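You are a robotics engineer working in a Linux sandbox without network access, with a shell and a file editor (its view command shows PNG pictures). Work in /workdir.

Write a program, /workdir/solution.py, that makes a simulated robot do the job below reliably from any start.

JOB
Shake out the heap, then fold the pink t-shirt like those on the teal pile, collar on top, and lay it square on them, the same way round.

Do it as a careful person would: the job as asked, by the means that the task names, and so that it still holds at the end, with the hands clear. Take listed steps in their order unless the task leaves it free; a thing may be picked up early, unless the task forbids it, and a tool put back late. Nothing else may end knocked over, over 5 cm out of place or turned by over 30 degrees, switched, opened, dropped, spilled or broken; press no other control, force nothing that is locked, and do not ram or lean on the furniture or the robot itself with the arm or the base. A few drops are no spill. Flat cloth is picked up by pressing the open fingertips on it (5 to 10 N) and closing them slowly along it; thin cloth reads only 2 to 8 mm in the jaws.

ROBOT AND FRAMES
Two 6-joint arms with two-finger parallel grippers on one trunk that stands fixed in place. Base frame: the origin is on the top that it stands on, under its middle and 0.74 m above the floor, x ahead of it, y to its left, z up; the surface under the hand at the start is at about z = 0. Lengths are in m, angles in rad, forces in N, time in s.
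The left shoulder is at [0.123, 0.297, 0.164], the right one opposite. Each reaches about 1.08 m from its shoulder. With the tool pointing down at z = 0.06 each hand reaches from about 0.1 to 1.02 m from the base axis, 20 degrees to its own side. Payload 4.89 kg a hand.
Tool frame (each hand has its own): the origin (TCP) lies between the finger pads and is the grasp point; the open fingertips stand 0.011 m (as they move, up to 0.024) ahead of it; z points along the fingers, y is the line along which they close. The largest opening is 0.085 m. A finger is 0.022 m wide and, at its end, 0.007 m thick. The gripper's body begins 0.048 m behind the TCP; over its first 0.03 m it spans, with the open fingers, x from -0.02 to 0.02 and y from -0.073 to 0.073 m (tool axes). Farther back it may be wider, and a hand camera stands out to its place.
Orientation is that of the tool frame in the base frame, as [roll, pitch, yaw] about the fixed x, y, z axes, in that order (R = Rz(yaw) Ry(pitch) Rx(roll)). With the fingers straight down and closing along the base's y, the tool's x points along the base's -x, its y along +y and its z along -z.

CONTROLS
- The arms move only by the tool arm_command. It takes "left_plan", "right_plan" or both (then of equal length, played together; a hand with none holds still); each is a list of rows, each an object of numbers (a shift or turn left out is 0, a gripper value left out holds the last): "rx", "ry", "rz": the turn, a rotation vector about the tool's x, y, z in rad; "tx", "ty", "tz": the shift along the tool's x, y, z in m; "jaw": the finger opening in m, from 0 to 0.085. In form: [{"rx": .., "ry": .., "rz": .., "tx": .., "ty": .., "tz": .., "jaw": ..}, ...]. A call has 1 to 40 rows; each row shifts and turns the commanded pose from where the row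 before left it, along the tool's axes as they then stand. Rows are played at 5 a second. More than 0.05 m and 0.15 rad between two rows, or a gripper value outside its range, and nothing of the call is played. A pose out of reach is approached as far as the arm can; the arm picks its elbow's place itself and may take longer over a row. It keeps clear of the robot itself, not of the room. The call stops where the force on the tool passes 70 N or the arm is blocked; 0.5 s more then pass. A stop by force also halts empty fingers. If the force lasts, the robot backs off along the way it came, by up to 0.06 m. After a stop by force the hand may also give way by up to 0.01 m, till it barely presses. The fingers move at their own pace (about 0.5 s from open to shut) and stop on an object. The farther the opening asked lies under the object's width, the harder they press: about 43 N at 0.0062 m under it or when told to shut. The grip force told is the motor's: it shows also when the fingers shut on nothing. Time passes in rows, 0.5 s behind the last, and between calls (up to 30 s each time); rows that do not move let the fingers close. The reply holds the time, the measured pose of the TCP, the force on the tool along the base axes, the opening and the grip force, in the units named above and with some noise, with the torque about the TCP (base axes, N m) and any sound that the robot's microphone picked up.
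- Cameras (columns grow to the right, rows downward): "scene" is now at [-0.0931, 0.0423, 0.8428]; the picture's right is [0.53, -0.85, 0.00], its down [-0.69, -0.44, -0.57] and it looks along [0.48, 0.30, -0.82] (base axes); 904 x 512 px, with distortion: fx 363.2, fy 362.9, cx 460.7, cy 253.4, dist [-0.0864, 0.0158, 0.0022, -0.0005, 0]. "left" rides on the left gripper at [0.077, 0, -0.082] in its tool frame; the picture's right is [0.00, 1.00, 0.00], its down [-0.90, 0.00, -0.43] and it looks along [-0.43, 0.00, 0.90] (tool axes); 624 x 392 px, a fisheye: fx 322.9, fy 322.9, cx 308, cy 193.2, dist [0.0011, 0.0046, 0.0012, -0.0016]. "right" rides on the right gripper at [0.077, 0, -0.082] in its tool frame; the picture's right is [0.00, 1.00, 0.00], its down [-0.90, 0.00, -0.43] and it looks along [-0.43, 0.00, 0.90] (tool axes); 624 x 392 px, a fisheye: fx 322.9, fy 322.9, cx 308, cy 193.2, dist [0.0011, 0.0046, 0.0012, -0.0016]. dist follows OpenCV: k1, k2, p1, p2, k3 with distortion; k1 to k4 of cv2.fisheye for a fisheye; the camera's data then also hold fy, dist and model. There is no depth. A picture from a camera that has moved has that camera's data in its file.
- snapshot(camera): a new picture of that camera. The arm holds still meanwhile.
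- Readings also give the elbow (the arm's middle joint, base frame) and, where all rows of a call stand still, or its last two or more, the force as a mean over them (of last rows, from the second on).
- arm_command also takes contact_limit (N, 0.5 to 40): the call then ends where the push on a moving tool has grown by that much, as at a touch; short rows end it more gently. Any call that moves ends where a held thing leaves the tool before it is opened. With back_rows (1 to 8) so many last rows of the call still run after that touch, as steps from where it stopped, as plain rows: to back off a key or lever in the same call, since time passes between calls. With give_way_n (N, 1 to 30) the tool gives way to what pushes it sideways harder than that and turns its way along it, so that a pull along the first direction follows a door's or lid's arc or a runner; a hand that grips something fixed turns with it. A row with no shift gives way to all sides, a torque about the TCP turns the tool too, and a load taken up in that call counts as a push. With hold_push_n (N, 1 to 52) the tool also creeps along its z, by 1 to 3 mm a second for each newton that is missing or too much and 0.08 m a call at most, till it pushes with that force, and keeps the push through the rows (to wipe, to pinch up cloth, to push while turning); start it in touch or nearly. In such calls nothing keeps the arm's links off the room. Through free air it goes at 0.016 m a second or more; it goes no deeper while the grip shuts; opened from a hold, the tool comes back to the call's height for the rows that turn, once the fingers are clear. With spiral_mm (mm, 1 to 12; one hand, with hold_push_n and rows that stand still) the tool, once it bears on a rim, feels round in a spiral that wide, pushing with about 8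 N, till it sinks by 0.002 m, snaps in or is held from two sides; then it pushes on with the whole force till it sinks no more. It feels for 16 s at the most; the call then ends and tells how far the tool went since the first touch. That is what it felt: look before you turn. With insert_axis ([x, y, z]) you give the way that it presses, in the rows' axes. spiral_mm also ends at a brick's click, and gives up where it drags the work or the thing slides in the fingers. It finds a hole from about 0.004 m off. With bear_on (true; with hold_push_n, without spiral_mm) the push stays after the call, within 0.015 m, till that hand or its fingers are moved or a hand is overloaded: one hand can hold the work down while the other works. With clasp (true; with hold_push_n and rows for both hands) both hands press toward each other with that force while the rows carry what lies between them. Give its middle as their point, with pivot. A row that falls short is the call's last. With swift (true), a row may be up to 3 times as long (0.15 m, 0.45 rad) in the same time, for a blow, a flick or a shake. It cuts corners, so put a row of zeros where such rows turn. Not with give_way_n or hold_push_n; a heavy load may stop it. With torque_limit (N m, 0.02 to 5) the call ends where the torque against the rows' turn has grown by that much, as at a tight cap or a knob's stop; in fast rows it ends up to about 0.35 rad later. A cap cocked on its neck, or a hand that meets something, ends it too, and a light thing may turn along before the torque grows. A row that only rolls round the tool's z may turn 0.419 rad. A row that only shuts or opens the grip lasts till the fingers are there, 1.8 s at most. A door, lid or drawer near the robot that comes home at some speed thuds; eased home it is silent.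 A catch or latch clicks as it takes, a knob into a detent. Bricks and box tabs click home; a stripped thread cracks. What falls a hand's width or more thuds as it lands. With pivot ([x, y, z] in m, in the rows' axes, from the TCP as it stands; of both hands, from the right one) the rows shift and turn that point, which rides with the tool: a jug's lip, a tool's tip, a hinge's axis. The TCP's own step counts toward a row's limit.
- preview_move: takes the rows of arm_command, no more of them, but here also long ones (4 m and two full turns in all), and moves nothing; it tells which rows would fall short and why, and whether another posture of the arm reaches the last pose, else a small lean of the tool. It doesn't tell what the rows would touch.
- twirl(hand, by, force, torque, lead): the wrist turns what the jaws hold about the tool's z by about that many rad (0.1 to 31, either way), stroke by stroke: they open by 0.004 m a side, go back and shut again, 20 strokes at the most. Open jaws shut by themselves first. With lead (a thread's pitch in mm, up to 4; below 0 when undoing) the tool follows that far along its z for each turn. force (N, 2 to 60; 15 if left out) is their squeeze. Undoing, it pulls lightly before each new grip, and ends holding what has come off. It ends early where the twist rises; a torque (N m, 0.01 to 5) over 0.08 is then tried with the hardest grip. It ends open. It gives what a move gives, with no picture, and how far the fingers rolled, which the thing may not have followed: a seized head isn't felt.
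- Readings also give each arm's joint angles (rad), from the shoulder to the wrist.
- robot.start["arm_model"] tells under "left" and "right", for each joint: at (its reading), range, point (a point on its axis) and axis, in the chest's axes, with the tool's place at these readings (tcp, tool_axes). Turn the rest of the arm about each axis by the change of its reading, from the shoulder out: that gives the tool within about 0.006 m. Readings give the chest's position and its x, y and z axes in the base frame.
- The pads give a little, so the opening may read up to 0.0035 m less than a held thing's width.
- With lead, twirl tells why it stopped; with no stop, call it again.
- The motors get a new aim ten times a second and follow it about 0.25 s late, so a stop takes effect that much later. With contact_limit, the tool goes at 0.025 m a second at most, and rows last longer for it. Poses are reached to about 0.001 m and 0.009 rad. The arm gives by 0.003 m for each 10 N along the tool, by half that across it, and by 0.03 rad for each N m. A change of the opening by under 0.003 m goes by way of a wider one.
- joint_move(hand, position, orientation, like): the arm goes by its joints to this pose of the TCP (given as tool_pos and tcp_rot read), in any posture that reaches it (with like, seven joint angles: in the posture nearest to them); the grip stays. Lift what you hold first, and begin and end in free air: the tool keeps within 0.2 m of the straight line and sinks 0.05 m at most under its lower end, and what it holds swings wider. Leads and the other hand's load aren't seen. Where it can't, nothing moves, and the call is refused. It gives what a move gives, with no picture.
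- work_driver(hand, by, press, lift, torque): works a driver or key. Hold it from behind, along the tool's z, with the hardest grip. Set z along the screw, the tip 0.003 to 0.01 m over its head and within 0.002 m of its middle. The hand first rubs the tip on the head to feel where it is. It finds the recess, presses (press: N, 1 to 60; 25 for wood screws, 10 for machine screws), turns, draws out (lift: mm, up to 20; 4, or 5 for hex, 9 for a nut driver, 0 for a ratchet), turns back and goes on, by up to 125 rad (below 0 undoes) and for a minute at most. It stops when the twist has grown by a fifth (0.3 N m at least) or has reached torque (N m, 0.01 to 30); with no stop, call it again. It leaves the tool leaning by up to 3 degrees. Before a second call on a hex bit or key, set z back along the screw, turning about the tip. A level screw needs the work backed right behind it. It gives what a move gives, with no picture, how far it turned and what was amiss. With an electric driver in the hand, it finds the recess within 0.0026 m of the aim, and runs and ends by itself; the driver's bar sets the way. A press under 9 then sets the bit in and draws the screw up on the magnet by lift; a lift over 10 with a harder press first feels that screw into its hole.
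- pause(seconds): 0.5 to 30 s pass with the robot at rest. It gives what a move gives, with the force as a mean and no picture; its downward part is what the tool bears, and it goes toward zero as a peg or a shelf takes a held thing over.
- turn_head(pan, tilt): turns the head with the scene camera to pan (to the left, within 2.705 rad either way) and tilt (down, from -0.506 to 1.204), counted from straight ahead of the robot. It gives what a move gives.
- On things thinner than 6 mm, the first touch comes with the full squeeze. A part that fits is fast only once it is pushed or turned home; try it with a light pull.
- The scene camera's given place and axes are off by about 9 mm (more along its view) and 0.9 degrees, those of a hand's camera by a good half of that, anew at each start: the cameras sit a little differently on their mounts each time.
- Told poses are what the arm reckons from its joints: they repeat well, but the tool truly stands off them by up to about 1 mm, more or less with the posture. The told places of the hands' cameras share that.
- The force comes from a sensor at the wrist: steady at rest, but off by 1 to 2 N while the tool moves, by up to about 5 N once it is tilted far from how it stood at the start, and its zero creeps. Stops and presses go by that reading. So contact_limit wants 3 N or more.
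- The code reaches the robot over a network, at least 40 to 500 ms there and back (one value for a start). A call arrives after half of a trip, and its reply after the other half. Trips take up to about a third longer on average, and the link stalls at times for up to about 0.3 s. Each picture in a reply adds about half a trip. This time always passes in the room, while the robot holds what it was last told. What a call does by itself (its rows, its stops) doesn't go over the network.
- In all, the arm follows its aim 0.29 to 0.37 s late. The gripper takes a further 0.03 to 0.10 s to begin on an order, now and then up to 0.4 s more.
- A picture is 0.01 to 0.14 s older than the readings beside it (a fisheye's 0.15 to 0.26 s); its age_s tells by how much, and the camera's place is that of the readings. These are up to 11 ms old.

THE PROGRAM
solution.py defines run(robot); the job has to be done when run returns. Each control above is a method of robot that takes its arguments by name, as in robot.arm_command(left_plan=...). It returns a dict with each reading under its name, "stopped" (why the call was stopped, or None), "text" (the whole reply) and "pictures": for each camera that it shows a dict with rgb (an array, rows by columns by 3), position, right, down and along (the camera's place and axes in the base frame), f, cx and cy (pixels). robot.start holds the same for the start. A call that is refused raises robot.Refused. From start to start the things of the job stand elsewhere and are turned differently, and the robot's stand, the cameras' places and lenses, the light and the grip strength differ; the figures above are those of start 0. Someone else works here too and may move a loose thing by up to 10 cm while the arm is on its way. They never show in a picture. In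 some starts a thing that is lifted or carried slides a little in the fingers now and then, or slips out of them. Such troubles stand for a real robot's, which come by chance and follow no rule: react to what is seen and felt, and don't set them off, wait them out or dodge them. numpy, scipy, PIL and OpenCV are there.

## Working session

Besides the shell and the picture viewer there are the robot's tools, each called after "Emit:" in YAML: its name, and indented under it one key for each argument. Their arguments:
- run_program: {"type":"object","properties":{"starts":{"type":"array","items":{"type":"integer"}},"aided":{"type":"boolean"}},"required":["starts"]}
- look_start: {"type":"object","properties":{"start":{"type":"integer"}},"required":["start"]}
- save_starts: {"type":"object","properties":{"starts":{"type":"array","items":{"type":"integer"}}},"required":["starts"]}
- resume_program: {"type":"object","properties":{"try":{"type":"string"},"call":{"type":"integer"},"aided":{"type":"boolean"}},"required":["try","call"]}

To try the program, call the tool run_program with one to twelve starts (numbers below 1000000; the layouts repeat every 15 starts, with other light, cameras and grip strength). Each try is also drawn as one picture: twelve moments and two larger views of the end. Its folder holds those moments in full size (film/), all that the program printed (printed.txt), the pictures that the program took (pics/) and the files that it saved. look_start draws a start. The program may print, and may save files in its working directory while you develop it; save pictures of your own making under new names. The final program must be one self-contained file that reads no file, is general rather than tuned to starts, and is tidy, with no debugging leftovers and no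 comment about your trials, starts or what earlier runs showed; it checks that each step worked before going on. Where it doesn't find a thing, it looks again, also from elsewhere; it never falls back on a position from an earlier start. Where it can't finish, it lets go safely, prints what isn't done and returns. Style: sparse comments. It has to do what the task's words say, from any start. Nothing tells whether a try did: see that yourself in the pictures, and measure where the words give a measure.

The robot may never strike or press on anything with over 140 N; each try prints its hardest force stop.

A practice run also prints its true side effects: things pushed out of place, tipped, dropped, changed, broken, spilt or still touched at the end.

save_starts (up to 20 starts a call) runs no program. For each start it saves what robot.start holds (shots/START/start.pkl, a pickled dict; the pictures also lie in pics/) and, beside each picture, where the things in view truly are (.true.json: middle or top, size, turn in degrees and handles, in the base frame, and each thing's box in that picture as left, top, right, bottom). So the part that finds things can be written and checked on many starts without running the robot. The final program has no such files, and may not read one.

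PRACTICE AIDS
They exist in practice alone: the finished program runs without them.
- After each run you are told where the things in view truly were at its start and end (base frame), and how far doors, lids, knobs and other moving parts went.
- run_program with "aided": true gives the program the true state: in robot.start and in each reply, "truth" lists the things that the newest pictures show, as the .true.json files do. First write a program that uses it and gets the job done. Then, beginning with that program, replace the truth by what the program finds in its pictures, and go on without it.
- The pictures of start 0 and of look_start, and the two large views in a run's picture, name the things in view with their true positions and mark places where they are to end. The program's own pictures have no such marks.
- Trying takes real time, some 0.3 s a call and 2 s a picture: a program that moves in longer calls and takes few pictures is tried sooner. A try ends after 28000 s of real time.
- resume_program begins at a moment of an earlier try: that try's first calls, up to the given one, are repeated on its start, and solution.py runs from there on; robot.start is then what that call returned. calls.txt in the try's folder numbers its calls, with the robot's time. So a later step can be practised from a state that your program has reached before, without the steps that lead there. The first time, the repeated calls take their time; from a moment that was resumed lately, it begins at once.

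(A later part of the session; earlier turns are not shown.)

View /tmp/a.png

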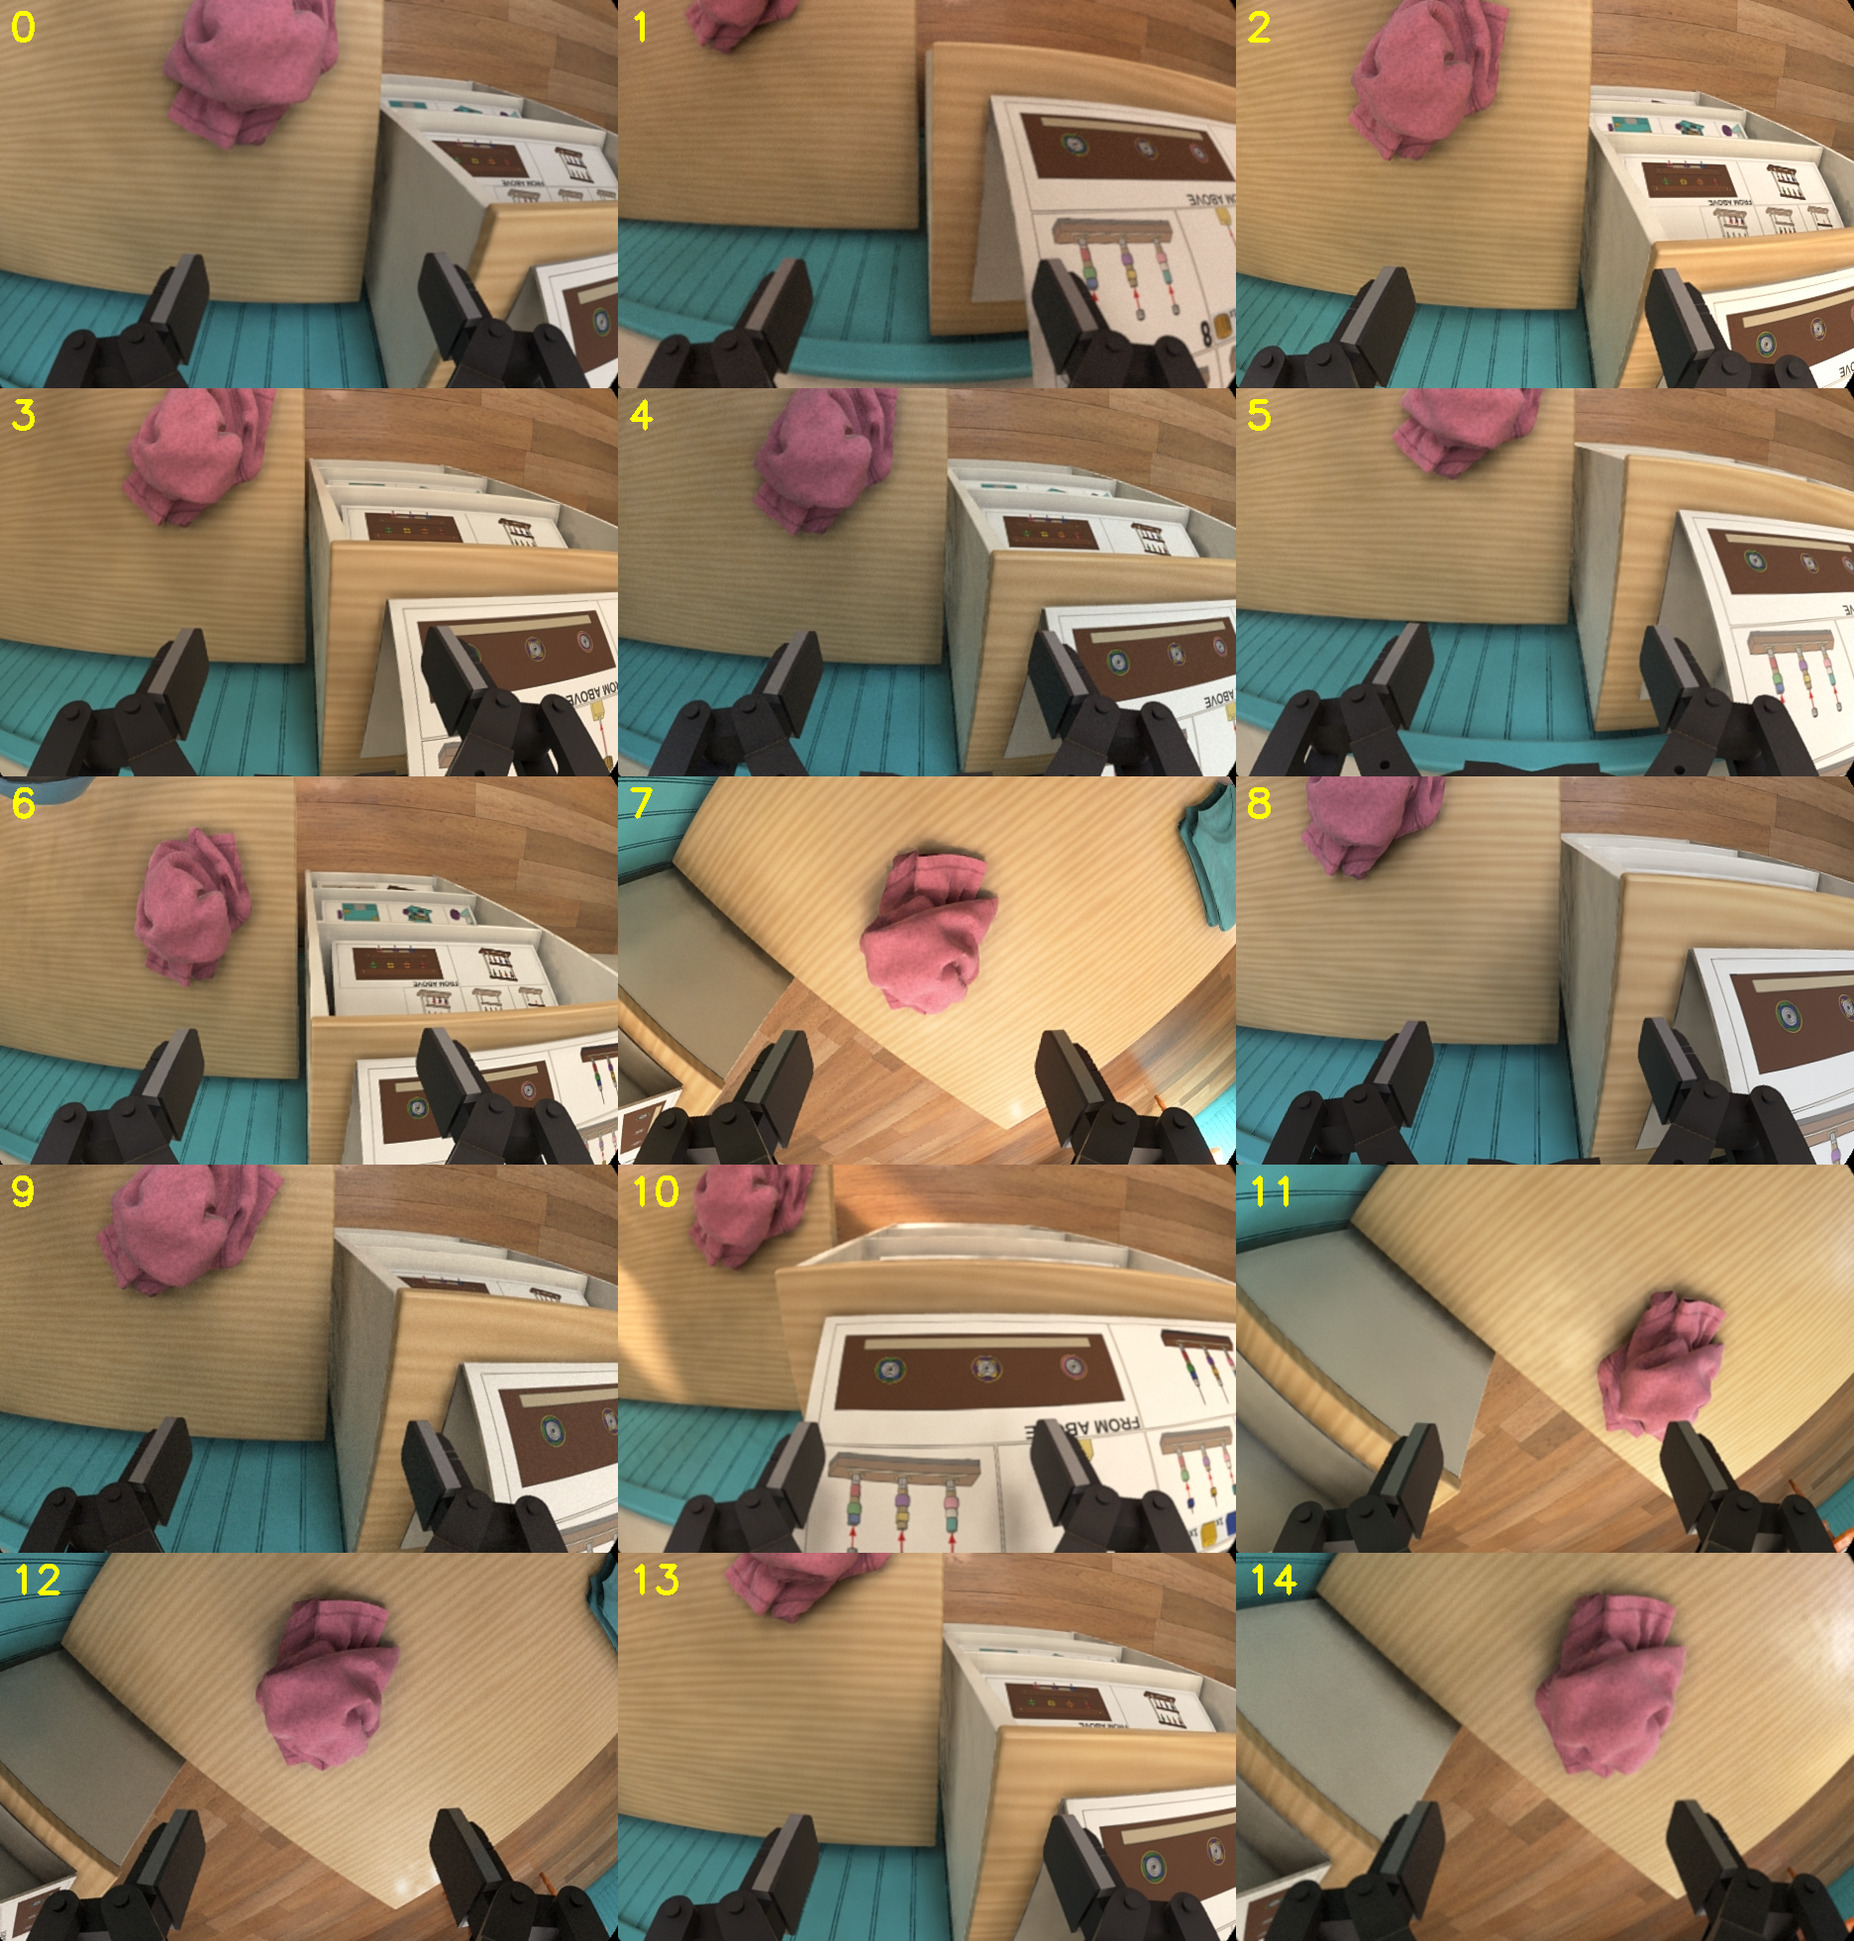

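```bash
mkdir -p /workdir/dev && cd /workdir/dev && cat > geo.py <<'EOF'
import numpy as np, cv2, json, pickle
def project(cam, pts):
    pts=np.asarray(pts,float)
    d=pts-np.asarray(cam['position'])
    x,y,z=d@np.asarray(cam['right']),d@np.asarray(cam['down']),d@np.asarray(cam['along'])
    k=cam['dist']
    if cam['model']=='fisheye':
        r=np.hypot(x,y)+1e-12; t=np.arctan2(r,z); t2=t*t
        s=t*(1+t2*(k[0]+t2*(k[1]+t2*(k[2]+t2*k[3]))))/r
        u,v=x*s,y*s; ok=t<1.15
    else:
        zz=np.maximum(z,1e-6); a,b=x/zz,y/zz; r2=a*a+b*b
        ok=(z>0.02)&(r2<2.6); r2=np.minimum(r2,3)
        g=1+r2*(k[0]+r2*(k[1]+r2*k[4]))
        u=a*g+2*k[2]*a*b+k[3]*(r2+2*a*a); v=b*g+k[2]*(r2+2*b*b)+2*k[3]*a*b
    u=np.where(ok,cam['f']*u+cam['cx'],-1e4); v=np.where(ok,cam['fy']*v+cam['cy'],-1e4)
    return np.stack([u,v],-1)
def load(p):
    c=json.load(open(p[:-4]+'.json')); c['rgb']=cv2.imread(p)[...,::-1].copy(); return c
def ortho(cam,x0=-0.3,x1=1.1,y0=-1.1,y1=1.1,res=0.002,z=0.0):
    xs=np.arange(x1,x0,-res); ys=np.arange(y1,y0,-res)
    P=np.stack([*np.meshgrid(xs,ys,indexing='ij'),np.full((len(xs),len(ys)),z)],-1)
    uv=project(cam,P).astype(np.float32)
    return cv2.remap(cam['rgb'],uv[...,0],uv[...,1],cv2.INTER_CUBIC)
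def grid(im,x1=1.1,y1=1.1,res=0.002,step=0.1):
    im=im.copy()
    for x in np.arange(-1,1.5,step):
        for y in np.arange(-1.5,1.5,step):
            p=(int(round((y1-y)/res)),int(round((x1-x)/res)))
            big=abs(x/0.5-round(x/0.5))<1e-3 and abs(y/0.5-round(y/0.5))<1e-3
            cv2.circle(im,p,3 if big else 1,(255,0,0) if big else (0,0,255),-1)
    return im
def save(p,rgb): cv2.imwrite(p,np.ascontiguousarray(rgb[...,::-1]))
EOF
python3 -c "
from geo import *
ims=[]
for i in [0,2,7,11,12,14]:
    s=pickle.load(open(f'../shots/{i}/start.pkl','rb'))
    im=grid(ortho(s['pictures']['scene'],res=0.003,x0=-0.5),res=0.003)
    cv2.putText(im,str(i),(10,40),0,1.3,(0,255,255),3)
    ims.append(im)
save('/tmp/a.png',np.vstack([np.hstack(ims[r*2:r*2+2]) for r in range(3)]))
"
```

```text
(no output)
```

View /tmp/a.png

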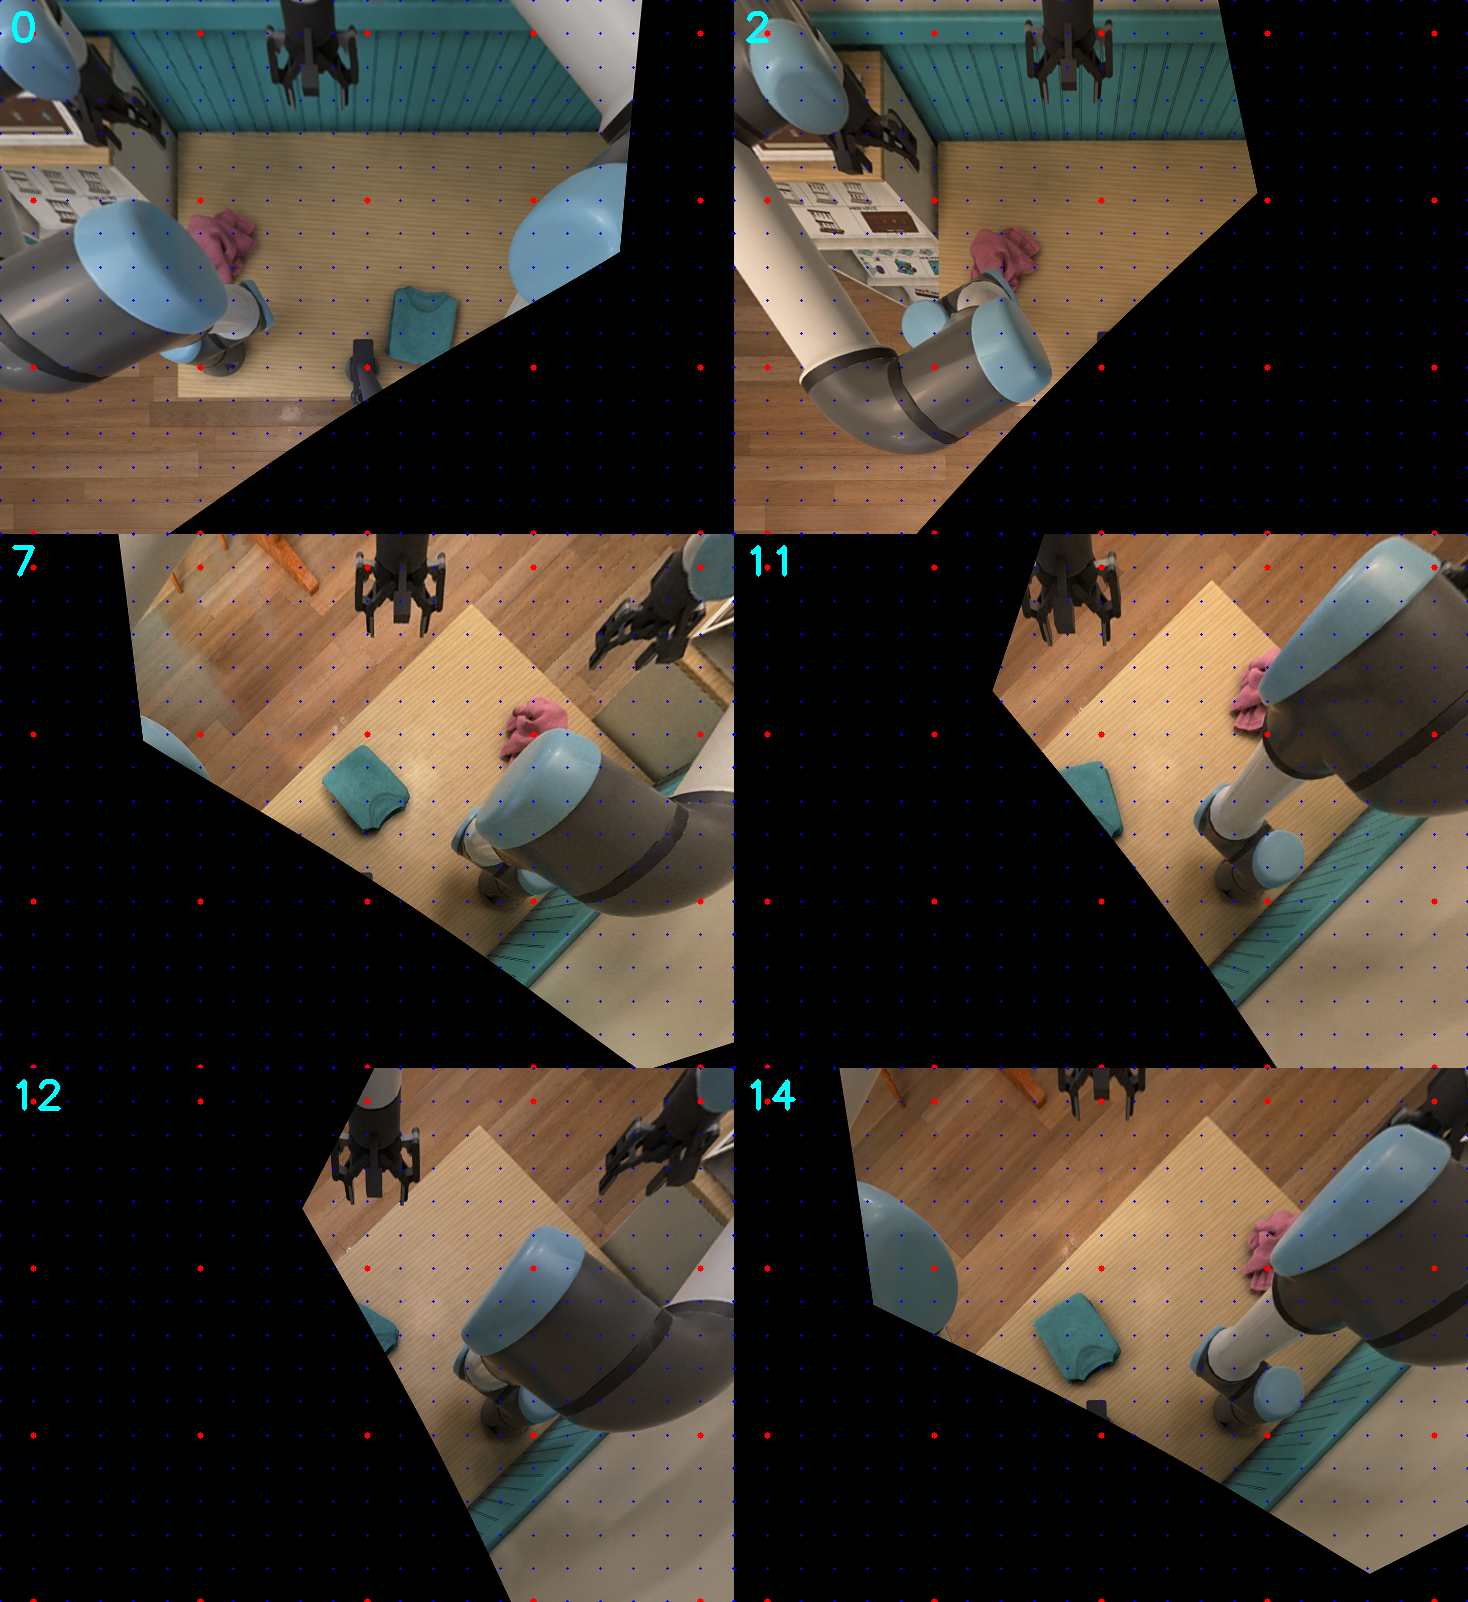

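```bash
cd /workdir/dev && cat > base0.py <<'EOF'
import time, json
import numpy as np, cv2
from scipy.spatial.transform import Rotation as Rot

SIDES=('left','right')
def down(yaw=0.0, tilt=0.0, roll=0.0):
    """Tool pointing down, camera looking toward heading yaw; tilt leans the fingers toward that heading."""
    return (Rot.from_euler('z',yaw)*Rot.from_euler('y',-tilt)*Rot.from_euler('x',roll)*Rot.from_euler('y',np.pi)).as_matrix()
class Bot:
    def __init__(s,robot):
        s.r=robot; s.last=robot.start; s.t0=time.time(); s.n=0
    def take(s,rep,tag=''):
        s.last=rep; s.n+=1
        print(f"[{s.n}] {tag} t={rep['clock']:.1f} real={time.time()-s.t0:.0f} stop={rep['stopped']} pics={list(rep.get('pictures',{}))}",
              *[f"{a[0]}:{np.round(rep[a+'_tool_pos'],3).tolist()} F{np.round(rep[a+'_force'],1).tolist()} g{rep[a+'_finger_gap']}" for a in SIDES if a+'_tool_pos' in rep],flush=True)
        return rep
    def pose(s,a):
        return np.array(s.last[a+'_tool_pos']),Rot.from_euler('xyz',s.last[a+'_tcp_rot']).as_matrix()
    def rows(s,a,poses):
        p,R=s.pose(a); out=[]
        for q,Q,j in poses:
            t=R.T@(q-p); r=Rot.from_matrix(R.T@Q).as_rotvec()
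            row=dict(zip(('tx','ty','tz','rx','ry','rz'),map(float,[*t,*r])))
            if j is not None: row['jaw']=float(j)
            out.append(row); p,R=q,Q
        return out
    def go(s,step=0.045,turn=0.14,tag='go',**kw):
        ways={a:kw.pop(a) for a in SIDES if a in kw}
        ways={a:(w if isinstance(w,list) else [w]) for a,w in ways.items()}
        cur={a:s.pose(a) for a in ways}; poses={a:[] for a in ways}
        for k in range(max(map(len,ways.values()))):
            seg={};n=1
            for a,w in ways.items():
                q,Q,j=(list(w[min(k,len(w)-1)])+[None,None])[:3]
                p,R=cur[a]; q=p if q is None else np.array(q,float); Q=R if Q is None else Q
                rv=Rot.from_matrix(R.T@Q).as_rotvec(); seg[a]=(p,R,q,rv,j); cur[a]=(q,Q)
                n=max(n,int(np.ceil(np.linalg.norm(q-p)/step)),int(np.ceil(np.linalg.norm(rv)/turn)))
            for a,(p,R,q,rv,j) in seg.items():
                poses[a]+=[(p+(q-p)*i/n,R@Rot.from_rotvec(rv*i/n).as_matrix(),j) for i in range(1,n+1)]
        rows={a:s.rows(a,poses[a]) for a in ways}; N=len(next(iter(rows.values())))
        for i in range(0,N,40):
            rep=s.take(s.r.arm_command(**{a+'_plan':rows[a][i:i+40] for a in ways},**kw),tag)
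            if rep['stopped']: break
        return rep
    def snap(s,c):
        rep=s.r.snapshot(camera=c); s.take({**s.last,**rep},'snap '+c); s.truth(rep); return rep['pictures'][c]
    def head(s,pan,tilt):
        rep=s.r.turn_head(pan=pan,tilt=tilt); s.take({**s.last,**rep},'head'); return rep
    def truth(s,rep):
        if 'truth' in rep:
            T=rep['truth']
            print('   truth',json.dumps(T,default=lambda o:np.asarray(o).tolist()))
EOF
cat > e1.py <<'EOF'
def run(robot):
    b=Bot(robot)
    rep=b.go(left=([0.40,0.38,0.33],down()),right=([0.25,-0.17,0.28],down()))
    print(rep['text']); b.truth(rep)
    b.snap('right'); b.snap('left')
    rep=b.head(0,1.05); print(rep['text'])
    b.go(left=([0.35,0.41,0.15],down()),right=([0.45,-0.45,0.35],down()))
    b.snap('scene')
    b.go(left=([0.35,0.41,0.06],down()))
    b.go(left=(None,None,0.0))
    b.go(left=[([0.37,0.38,0.3],),([0.42,0.1,0.62],)])
    b.head(0,0.7)
    b.snap('scene')
    b.go(right=([0.42,-0.35,0.30],down(np.pi/2,1.2)))
    b.snap('right')
    b.snap('scene')
EOF
cat base0.py e1.py > ../solution.py
```

```text
(no output)
```

Emit:
run_program:
  starts: [0]
  aided: true

```text
start 0: the program ran to its end; ended at 20 s after 14 calls; force stops 0; side effects: haul tee is still touched; picture: runs/003_start0/film.png
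truly, at the start (base frame, m): pink t-shirt middle [0.362, 0.413, 0.032], its own corners (two of the hem, then the upper outer ends) [[0.281, 0.382, 0.002], [0.353, 0.416, 0.002], [0.429, 0.326, 0.001], [0.291, 0.474, 0.001]], the middle of its top edge [0.455, 0.404, 0.002], 20% lying open; stick pin leaflet middle [0.574, 0.815, 0.353], turned -90.0 degrees
truly, at the end (base frame, m): pink t-shirt middle [0.421, 0.097, 0.541], its own corners (two of the hem, then the upper outer ends) [[0.39, 0.055, 0.484], [0.399, 0.113, 0.532], [0.494, 0.055, 0.484], [0.36, 0.048, 0.382]], the middle of its top edge [0.492, 0.111, 0.456], 13% lying open; folded teal t-shirt middle [0.129, -0.175, 0.031], turned -100.0 degrees; folded teal t-shirt middle [0.139, -0.178, 0.01], turned -102.0 degrees
s=[] l:[0.42, 0.1, 0.62] F[-0.7, 0.4, -0.4] g0.0084 r:[0.45, -0.45, 0.35] F[-0.3, -0.1, 0.5] g0.0853
[10] head t=16.3 real=71 stop=None pics=[] l:[0.42, 0.1, 0.62] F[-0.3, 0.4, -0.4] g0.0084 r:[0.45, -0.45, 0.35] F[-0.4, -0.6, -0.4] g0.0853
[11] snap scene t=16.3 real=73 stop=None pics=['scene'] l:[0.42, 0.1, 0.62] F[-0.3, 0.4, -0.4] g0.0084 r:[0.45, -0.45, 0.35] F[-0.4, -0.6, -0.4] g0.0853
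   truth [{"name": "pink t-shirt", "centre": [0.421, 0.096, 0.541], "corners": [[0.348, 0.14, 0.393], [0.375, 0.019, 0.471], [0.532, 0.081, 0.566], [0.462, 0.152, 0.592]], "top_z": 0.648, "own_corners": [[0.39, 0.055, 0.484], [0.399, 0.113, 0.532], [0.493, 0.053, 0.485], [0.359, 0.049, 0.382]], "lies_open": 0.13, "neck": [0.491, 0.108, 0.455]}]
[12] go t=20.1 real=98 stop=None pics=[] l:[0.42, 0.1, 0.62] F[-0.3, 0.3, -0.8] g0.0084 r:[0.42, -0.349, 0.301] F[-3.0, 3.2, -0.9] g0.0853
[13] snap right t=20.1 real=104 stop=None pics=['right'] l:[0.42, 0.1, 0.62] F[-0.3, 0.3, -0.8] g0.0084 r:[0.42, -0.349, 0.301] F[-3.0, 3.2, -0.9] g0.0853
   truth [{"name": "pink t-shirt", "centre": [0.421, 0.097, 0.541], "corners": [[0.349, 0.139, 0.392], [0.374, 0.018, 0.471], [0.532, 0.081, 0.566], [0.462, 0.152, 0.592]], "top_z": 0.648, "own_corners": [[0.39, 0.055, 0.484], [0.399, 0.113, 0.532], [0.494, 0.055, 0.484], [0.36, 0.048, 0.382]], "lies_open": 0.13, "neck": [0.492, 0.111, 0.456]}, {"name": "folded teal t-shirt", "centre": [0.129, -0.175, 0.031], "size": [0.189, 0.229, 0.021], "yaw": -100.0, "tilt": 0, "foot_top_z": [0.021, 0.042]}, {"name": "folded teal t-shirt", "centre": [0.139, -0.178, 0.01], "size": [0.189, 0.229, 0.021], "yaw": -102.0, "tilt": 0, "foot_top_z": [-0.002, 0.022]}]
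[14] snap scene t=20.1 real=107 stop=None pics=['scene'] l:[0.42, 0.1, 0.62] F[-0.3, 0.3, -0.8] g0.0084 r:[0.42, -0.349, 0.301] F[-3.0, 3.2, -0.9] g0.0853
   truth [{"name": "pink t-shirt", "centre": [0.421, 0.097, 0.541], "corners": [[0.348, 0.139, 0.393], [0.375, 0.018, 0.471], [0.532, 0.081, 0.566], [0.462, 0.152, 0.592]], "top_z": 0.648, "own_corners": [[0.39, 0.055, 0.484], [0.399, 0.113, 0.532], [0.494, 0.055, 0.484], [0.36, 0.048, 0.382]], "lies_open": 0.13, "neck": [0.492, 0.111, 0.456]}, {"name": "folded teal t-shirt", "centre": [0.129, -0.175, 0.031], "size": [0.189, 0.229, 0.021], "yaw": -100.0, "tilt": 0, "foot_top_z": [0.021, 0.042]}, {"name": "folded teal t-shirt", "centre": [0.139, -0.178, 0.01], "size": [0.189, 0.229, 0.021], "yaw": -102.0, "tilt": 0, "foot_top_z": [-0.002, 0.022]}]
```

```bash
cd /workdir/runs/003_start0; ls . pics film; cut -c1-260 printed.txt | head -70; cat calls.txt | cut -c1-200
```

```text
.:
calls.txt
film
film.png
pics
printed.txt
solution.py

film:
00_0s.png
01_7s.png
02_7s.png
03_7s.png
04_7s.png
05_15s.png
06_15s.png
07_16s.png
08_16s.png
09_20s.png
10_20s.png
11_20s.png

pics:
000_left.json
000_left.png
000_right.json
000_right.png
000_scene.json
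000_scene.png
002_right.json
002_right.png
003_left.json
003_left.png
007_scene.json
007_scene.png
013_scene.json
013_scene.png
015_right.json
015_right.png
016_scene.json
016_scene.png
[1] go t=2.4 real=2 stop=None pics=[] l:[0.4, 0.38, 0.33] F[0.0, -0.2, 0.1] g0.0853 r:[0.25, -0.17, 0.279] F[0.0, 0.1, 0.3] g0.0853
clock: 2.4
left_tool_pos: [0.4004, 0.3805, 0.3298]
left_tcp_rot: [-3.141, 0.0, 3.141]
left_force: [0.0, -0.2, 0.1]
left_torque: [0.04, 0.02, -0.01]
left_finger_gap: 0.0853
left_grasp_force: 0.2
left_joint angles: [-0.286, -0.428, 0.0, 1.944, 1.518, 1.571, -0.284]
left_elbow: [-0.1069, 0.364, 0.551]
right_tool_pos: [0.25, -0.17, 0.2794]
right_tcp_rot: [3.138, 0.001, 3.141]
right_force: [0.0, 0.1, 0.3]
right_torque: [-0.01, -0.01, 0.02]
right_finger_gap: 0.0853
right_grasp_force: 0.1
right_joint angles: [0.478, -0.513, 0.0, 2.119, 1.607, 1.569, 0.478]
right_elbow: [-0.129, -0.51, 0.5341]
left joints allow a turn about the tool's z of: [2.618, -3.316]
right joints allow a turn about the tool's z of: [2.443, -3.491]
chest position: [0.0001, -0.0001, 0.1638]
chest axes: [[1.0, -0.0001, 0.0], [0.0001, 1.0, 0.0], [0.0, 0.0, 1.0]]
head pan, tilt: [0.564, 0.963]
   truth [{"name": "pink t-shirt", "centre": [0.362, 0.413, 0.032], "corners": [[0.26, 0.394, 0.011], [0.435, 0.311, 0.012], [0.474, 0.416, 0.006], [0.271, 0.493, 0.004]], "top_z": 0.108, "own_corners": [[0.281, 0.382, 0.002], [0.353, 0.416, 0.002], [0.429, 0.
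[2] snap right t=2.4 real=3 stop=None pics=['right'] l:[0.4, 0.38, 0.33] F[0.0, -0.2, 0.1] g0.0853 r:[0.25, -0.17, 0.279] F[0.0, 0.1, 0.3] g0.0853
   truth [{"name": "pink t-shirt", "centre": [0.362, 0.413, 0.032], "corners": [[0.26, 0.394, 0.011], [0.435, 0.311, 0.012], [0.474, 0.416, 0.006], [0.271, 0.493, 0.004]], "top_z": 0.108, "own_corners": [[0.281, 0.382, 0.002], [0.353, 0.416, 0.002], [0.429, 0.
[3] snap left t=2.4 real=4 stop=None pics=['left'] l:[0.4, 0.38, 0.33] F[0.0, -0.2, 0.1] g0.0853 r:[0.25, -0.17, 0.279] F[0.0, 0.1, 0.3] g0.0853
   truth [{"name": "pink t-shirt", "centre": [0.362, 0.413, 0.032], "corners": [[0.26, 0.394, 0.011], [0.435, 0.311, 0.012], [0.474, 0.416, 0.006], [0.271, 0.493, 0.004]], "top_z": 0.108, "own_corners": [[0.281, 0.382, 0.002], [0.353, 0.416, 0.002], [0.429, 0.
[4] head t=4.1 real=5 stop=None pics=[] l:[0.4, 0.38, 0.33] F[0.2, -0.1, 0.2] g0.0853 r:[0.25, -0.17, 0.28] F[0.3, 0.5, 0.0] g0.0853
clock: 4.1
left_tool_pos: [0.4004, 0.3805, 0.3298]
left_tcp_rot: [-3.141, 0.0, 3.141]
left_force: [0.2, -0.1, 0.2]
left_torque: [0.03, 0.04, 0.0]
left_finger_gap: 0.0853
left_grasp_force: 0.0
left_joint angles: [-0.286, -0.428, 0.0, 1.944, 1.517, 1.571, -0.284]
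left_elbow: [-0.1069, 0.364, 0.551]
right_tool_pos: [0.2504, -0.1698, 0.2796]
right_tcp_rot: [3.142, 0.0, 3.141]
right_force: [0.3, 0.5, 0.0]
right_torque: [-0.06, 0.03, 0.03]
right_finger_gap: 0.0853
right_grasp_force: 0.0
right_joint angles: [0.48, -0.51, 0.0, 2.115, 1.606, 1.571, 0.478]
right_elbow: [-0.1272, -0.51, 0.535]
chest position: [0.0002, -0.0001, 0.1638]
chest axes: [[1.0, 0.0, 0.0], [0.0, 1.0, 0.0], [0.0, 0.0, 1.0]]
head pan, tilt: [-0.002, 1.049]
[5] go t=6.7 real=7 stop=None pics=[] l:[0.35, 0.409, 0.15] F[-0.5, 0.1, 0.0] g0.0853 r:[0.45, -0.45, 0.35] F[-0.2, 0.5, 0.7] g0.0853
[6] snap scene t=6.7 real=9 stop=None pics=['scene'] l:[0.35, 0.409, 0.15] F[-0.5, 0.1, 0.0] g0.0853 r:[0.45, -0.45, 0.35] F[-0.2, 0.5, 0.7] g0.0853
   truth [{"name": "pink t-shirt", "centre": [0.362, 0.413, 0.032], "corners": [[0.26, 0.394, 0.011], [0.435, 0.311, 0.012], [0.474, 0.416, 0.006], [0.271, 0.493, 0.004]], "top_z": 0.108, "own_corners": [[0.281, 0.382, 0.002], [0.353, 0.416, 0.002], [0.429, 0.
[7] go t=8.1 real=12 stop=None pics=[] l:[0.35, 0.41, 0.06] F[-0.4, 0.6, 0.3] g0.0853 r:[0.45, -0.45, 0.35] F[0.2, 0.0, 0.2] g0.0853
[8] go t=10.9 real=29 stop=None pics=[] l:[0.35, 0.41, 0.06] F[-0.5, 0.2, 0.5] g0.0084 r:[0.45, -0.45, 0.35] F[0.0, -0.1, -0.3] g0.0853
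[9] go t=15.0 real=61 stop=None pics=[] l:[0.42, 0.1, 0.62] F[-0.7, 0.4, -0.4] g0.0084 r:[0.45, -0.45, 0.35] F[-0.3, -0.1, 0.5] g0.0853
[10] head t=16.3 real=71 stop=None pics=[] l:[0.42, 0.1, 0.62] F[-0.3, 0.4, -0.4] g0.0084 r:[0.45, -0.45, 0.35] F[-0.4, -0.6, -0.4] g0.0853
[11] snap scene t=16.3 real=73 stop=None pics=['scene'] l:[0.42, 0.1, 0.62] F[-0.3, 0.4, -0.4] g0.0084 r:[0.45, -0.45, 0.35] F[-0.4, -0.6, -0.4] g0.0853
   truth [{"name": "pink t-shirt", "centre": [0.421, 0.096, 0.541], "corners": [[0.348, 0.14, 0.393], [0.375, 0.019, 0.471], [0.532, 0.081, 0.566], [0.462, 0.152, 0.592]], "top_z": 0.648, "own_corners": [[0.39, 0.055, 0.484], [0.399, 0.113, 0.532], [0.493, 0.0
[12] go t=20.1 real=98 stop=None pics=[] l:[0.42, 0.1, 0.62] F[-0.3, 0.3, -0.8] g0.0084 r:[0.42, -0.349, 0.301] F[-3.0, 3.2, -0.9] g0.0853
[13] snap right t=20.1 real=104 stop=None pics=['right'] l:[0.42, 0.1, 0.62] F[-0.3, 0.3, -0.8] g0.0084 r:[0.42, -0.349, 0.301] F[-3.0, 3.2, -0.9] g0.0853
   truth [{"name": "pink t-shirt", "centre": [0.421, 0.097, 0.541], "corners": [[0.349, 0.139, 0.392], [0.374, 0.018, 0.471], [0.532, 0.081, 0.566], [0.462, 0.152, 0.592]], "top_z": 0.648, "own_corners": [[0.39, 0.055, 0.484], [0.399, 0.113, 0.532], [0.494, 0.
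[14] snap scene t=20.1 real=107 stop=None pics=['scene'] l:[0.42, 0.1, 0.62] F[-0.3, 0.3, -0.8] g0.0084 r:[0.42, -0.349, 0.301] F[-3.0, 3.2, -0.9] g0.0853
   truth [{"name": "pink t-shirt", "centre": [0.421, 0.097, 0.541], "corners": [[0.348, 0.139, 0.393], [0.375, 0.018, 0.471], [0.532, 0.081, 0.566], [0.462, 0.152, 0.592]], "top_z": 0.648, "own_corners": [[0.39, 0.055, 0.484], [0.399, 0.113, 0.532], [0.494, 0.
1 2.4 s arm_command
2 2.5 s snapshot
3 2.6 s snapshot
4 4.1 s turn_head
5 6.7 s arm_command
6 6.8 s snapshot
7 8.1 s arm_command
8 10.9 s arm_command
9 15.0 s arm_command
10 16.3 s turn_head
11 16.4 s snapshot
12 20.1 s arm_command
13 20.2 s snapshot
14 20.4 s snapshot
```

View /workdir/runs/003_start0/film.png

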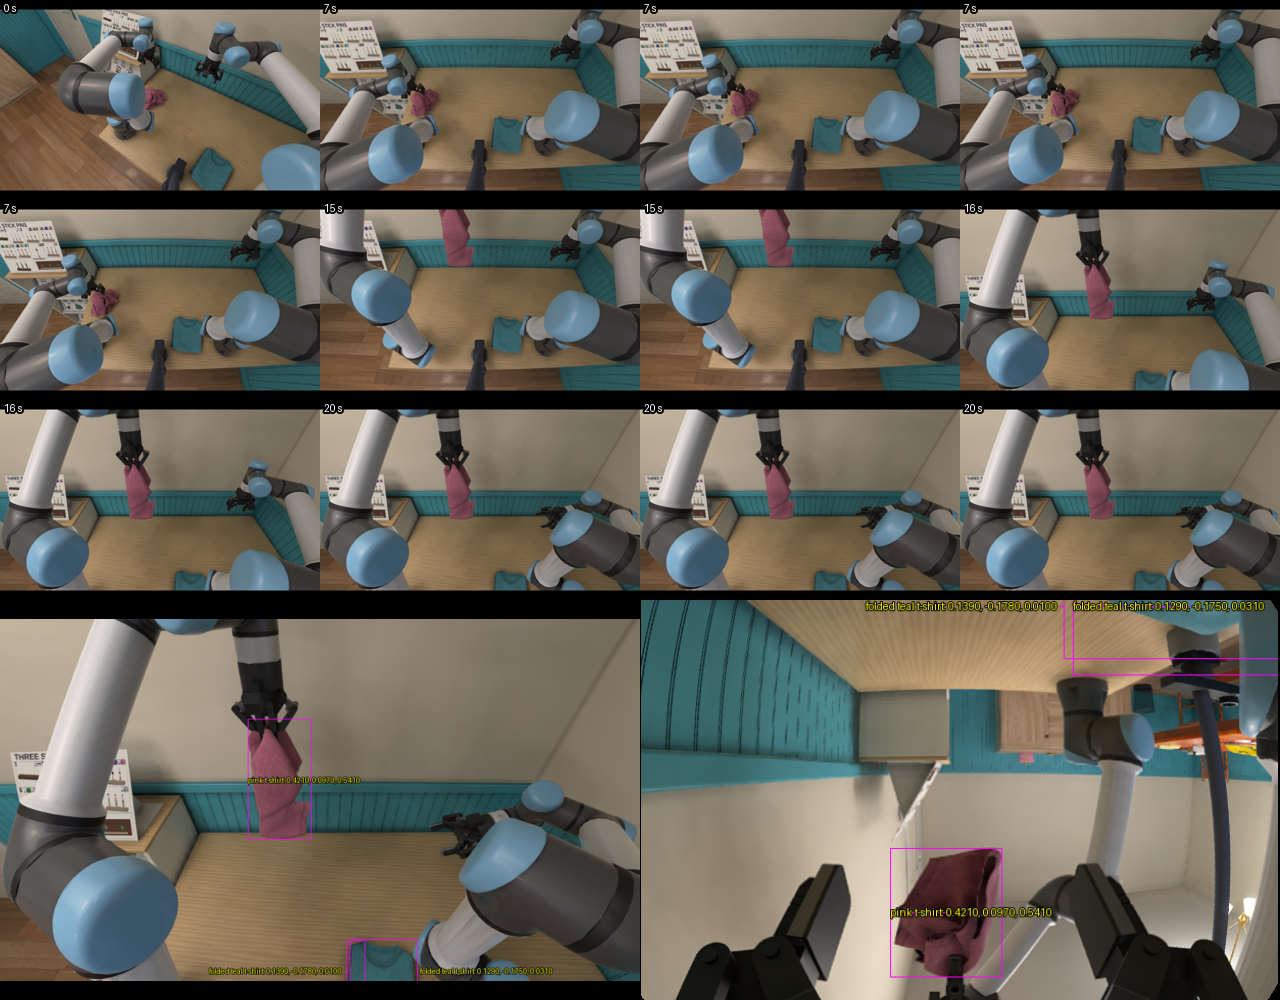

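```bash
cd /workdir/dev; python3 -c "
from geo import *
d='../runs/003_start0/pics/'
a=ortho(load(d+'002_right.png'),x0=-0.05,x1=0.35,y0=-0.38,y1=0.02,res=0.0005,z=0.04)
b=ortho(load(d+'007_scene.png'),x0=-0.05,x1=0.35,y0=-0.38,y1=0.02,res=0.0005,z=0.04)
c=ortho(load(d+'003_left.png'),x0=0.16,x1=0.56,y0=0.2,y1=0.6,res=0.0005,z=0.02)
e=cv2.resize(load(d+'002_right.png')['rgb'],(800,502)); e=np.vstack([e,np.zeros((298,800,3),np.uint8)])
save('/tmp/a.png',np.vstack([np.hstack([a,b]),np.hstack([c,e])]))
"
```

```text
(no output)
```

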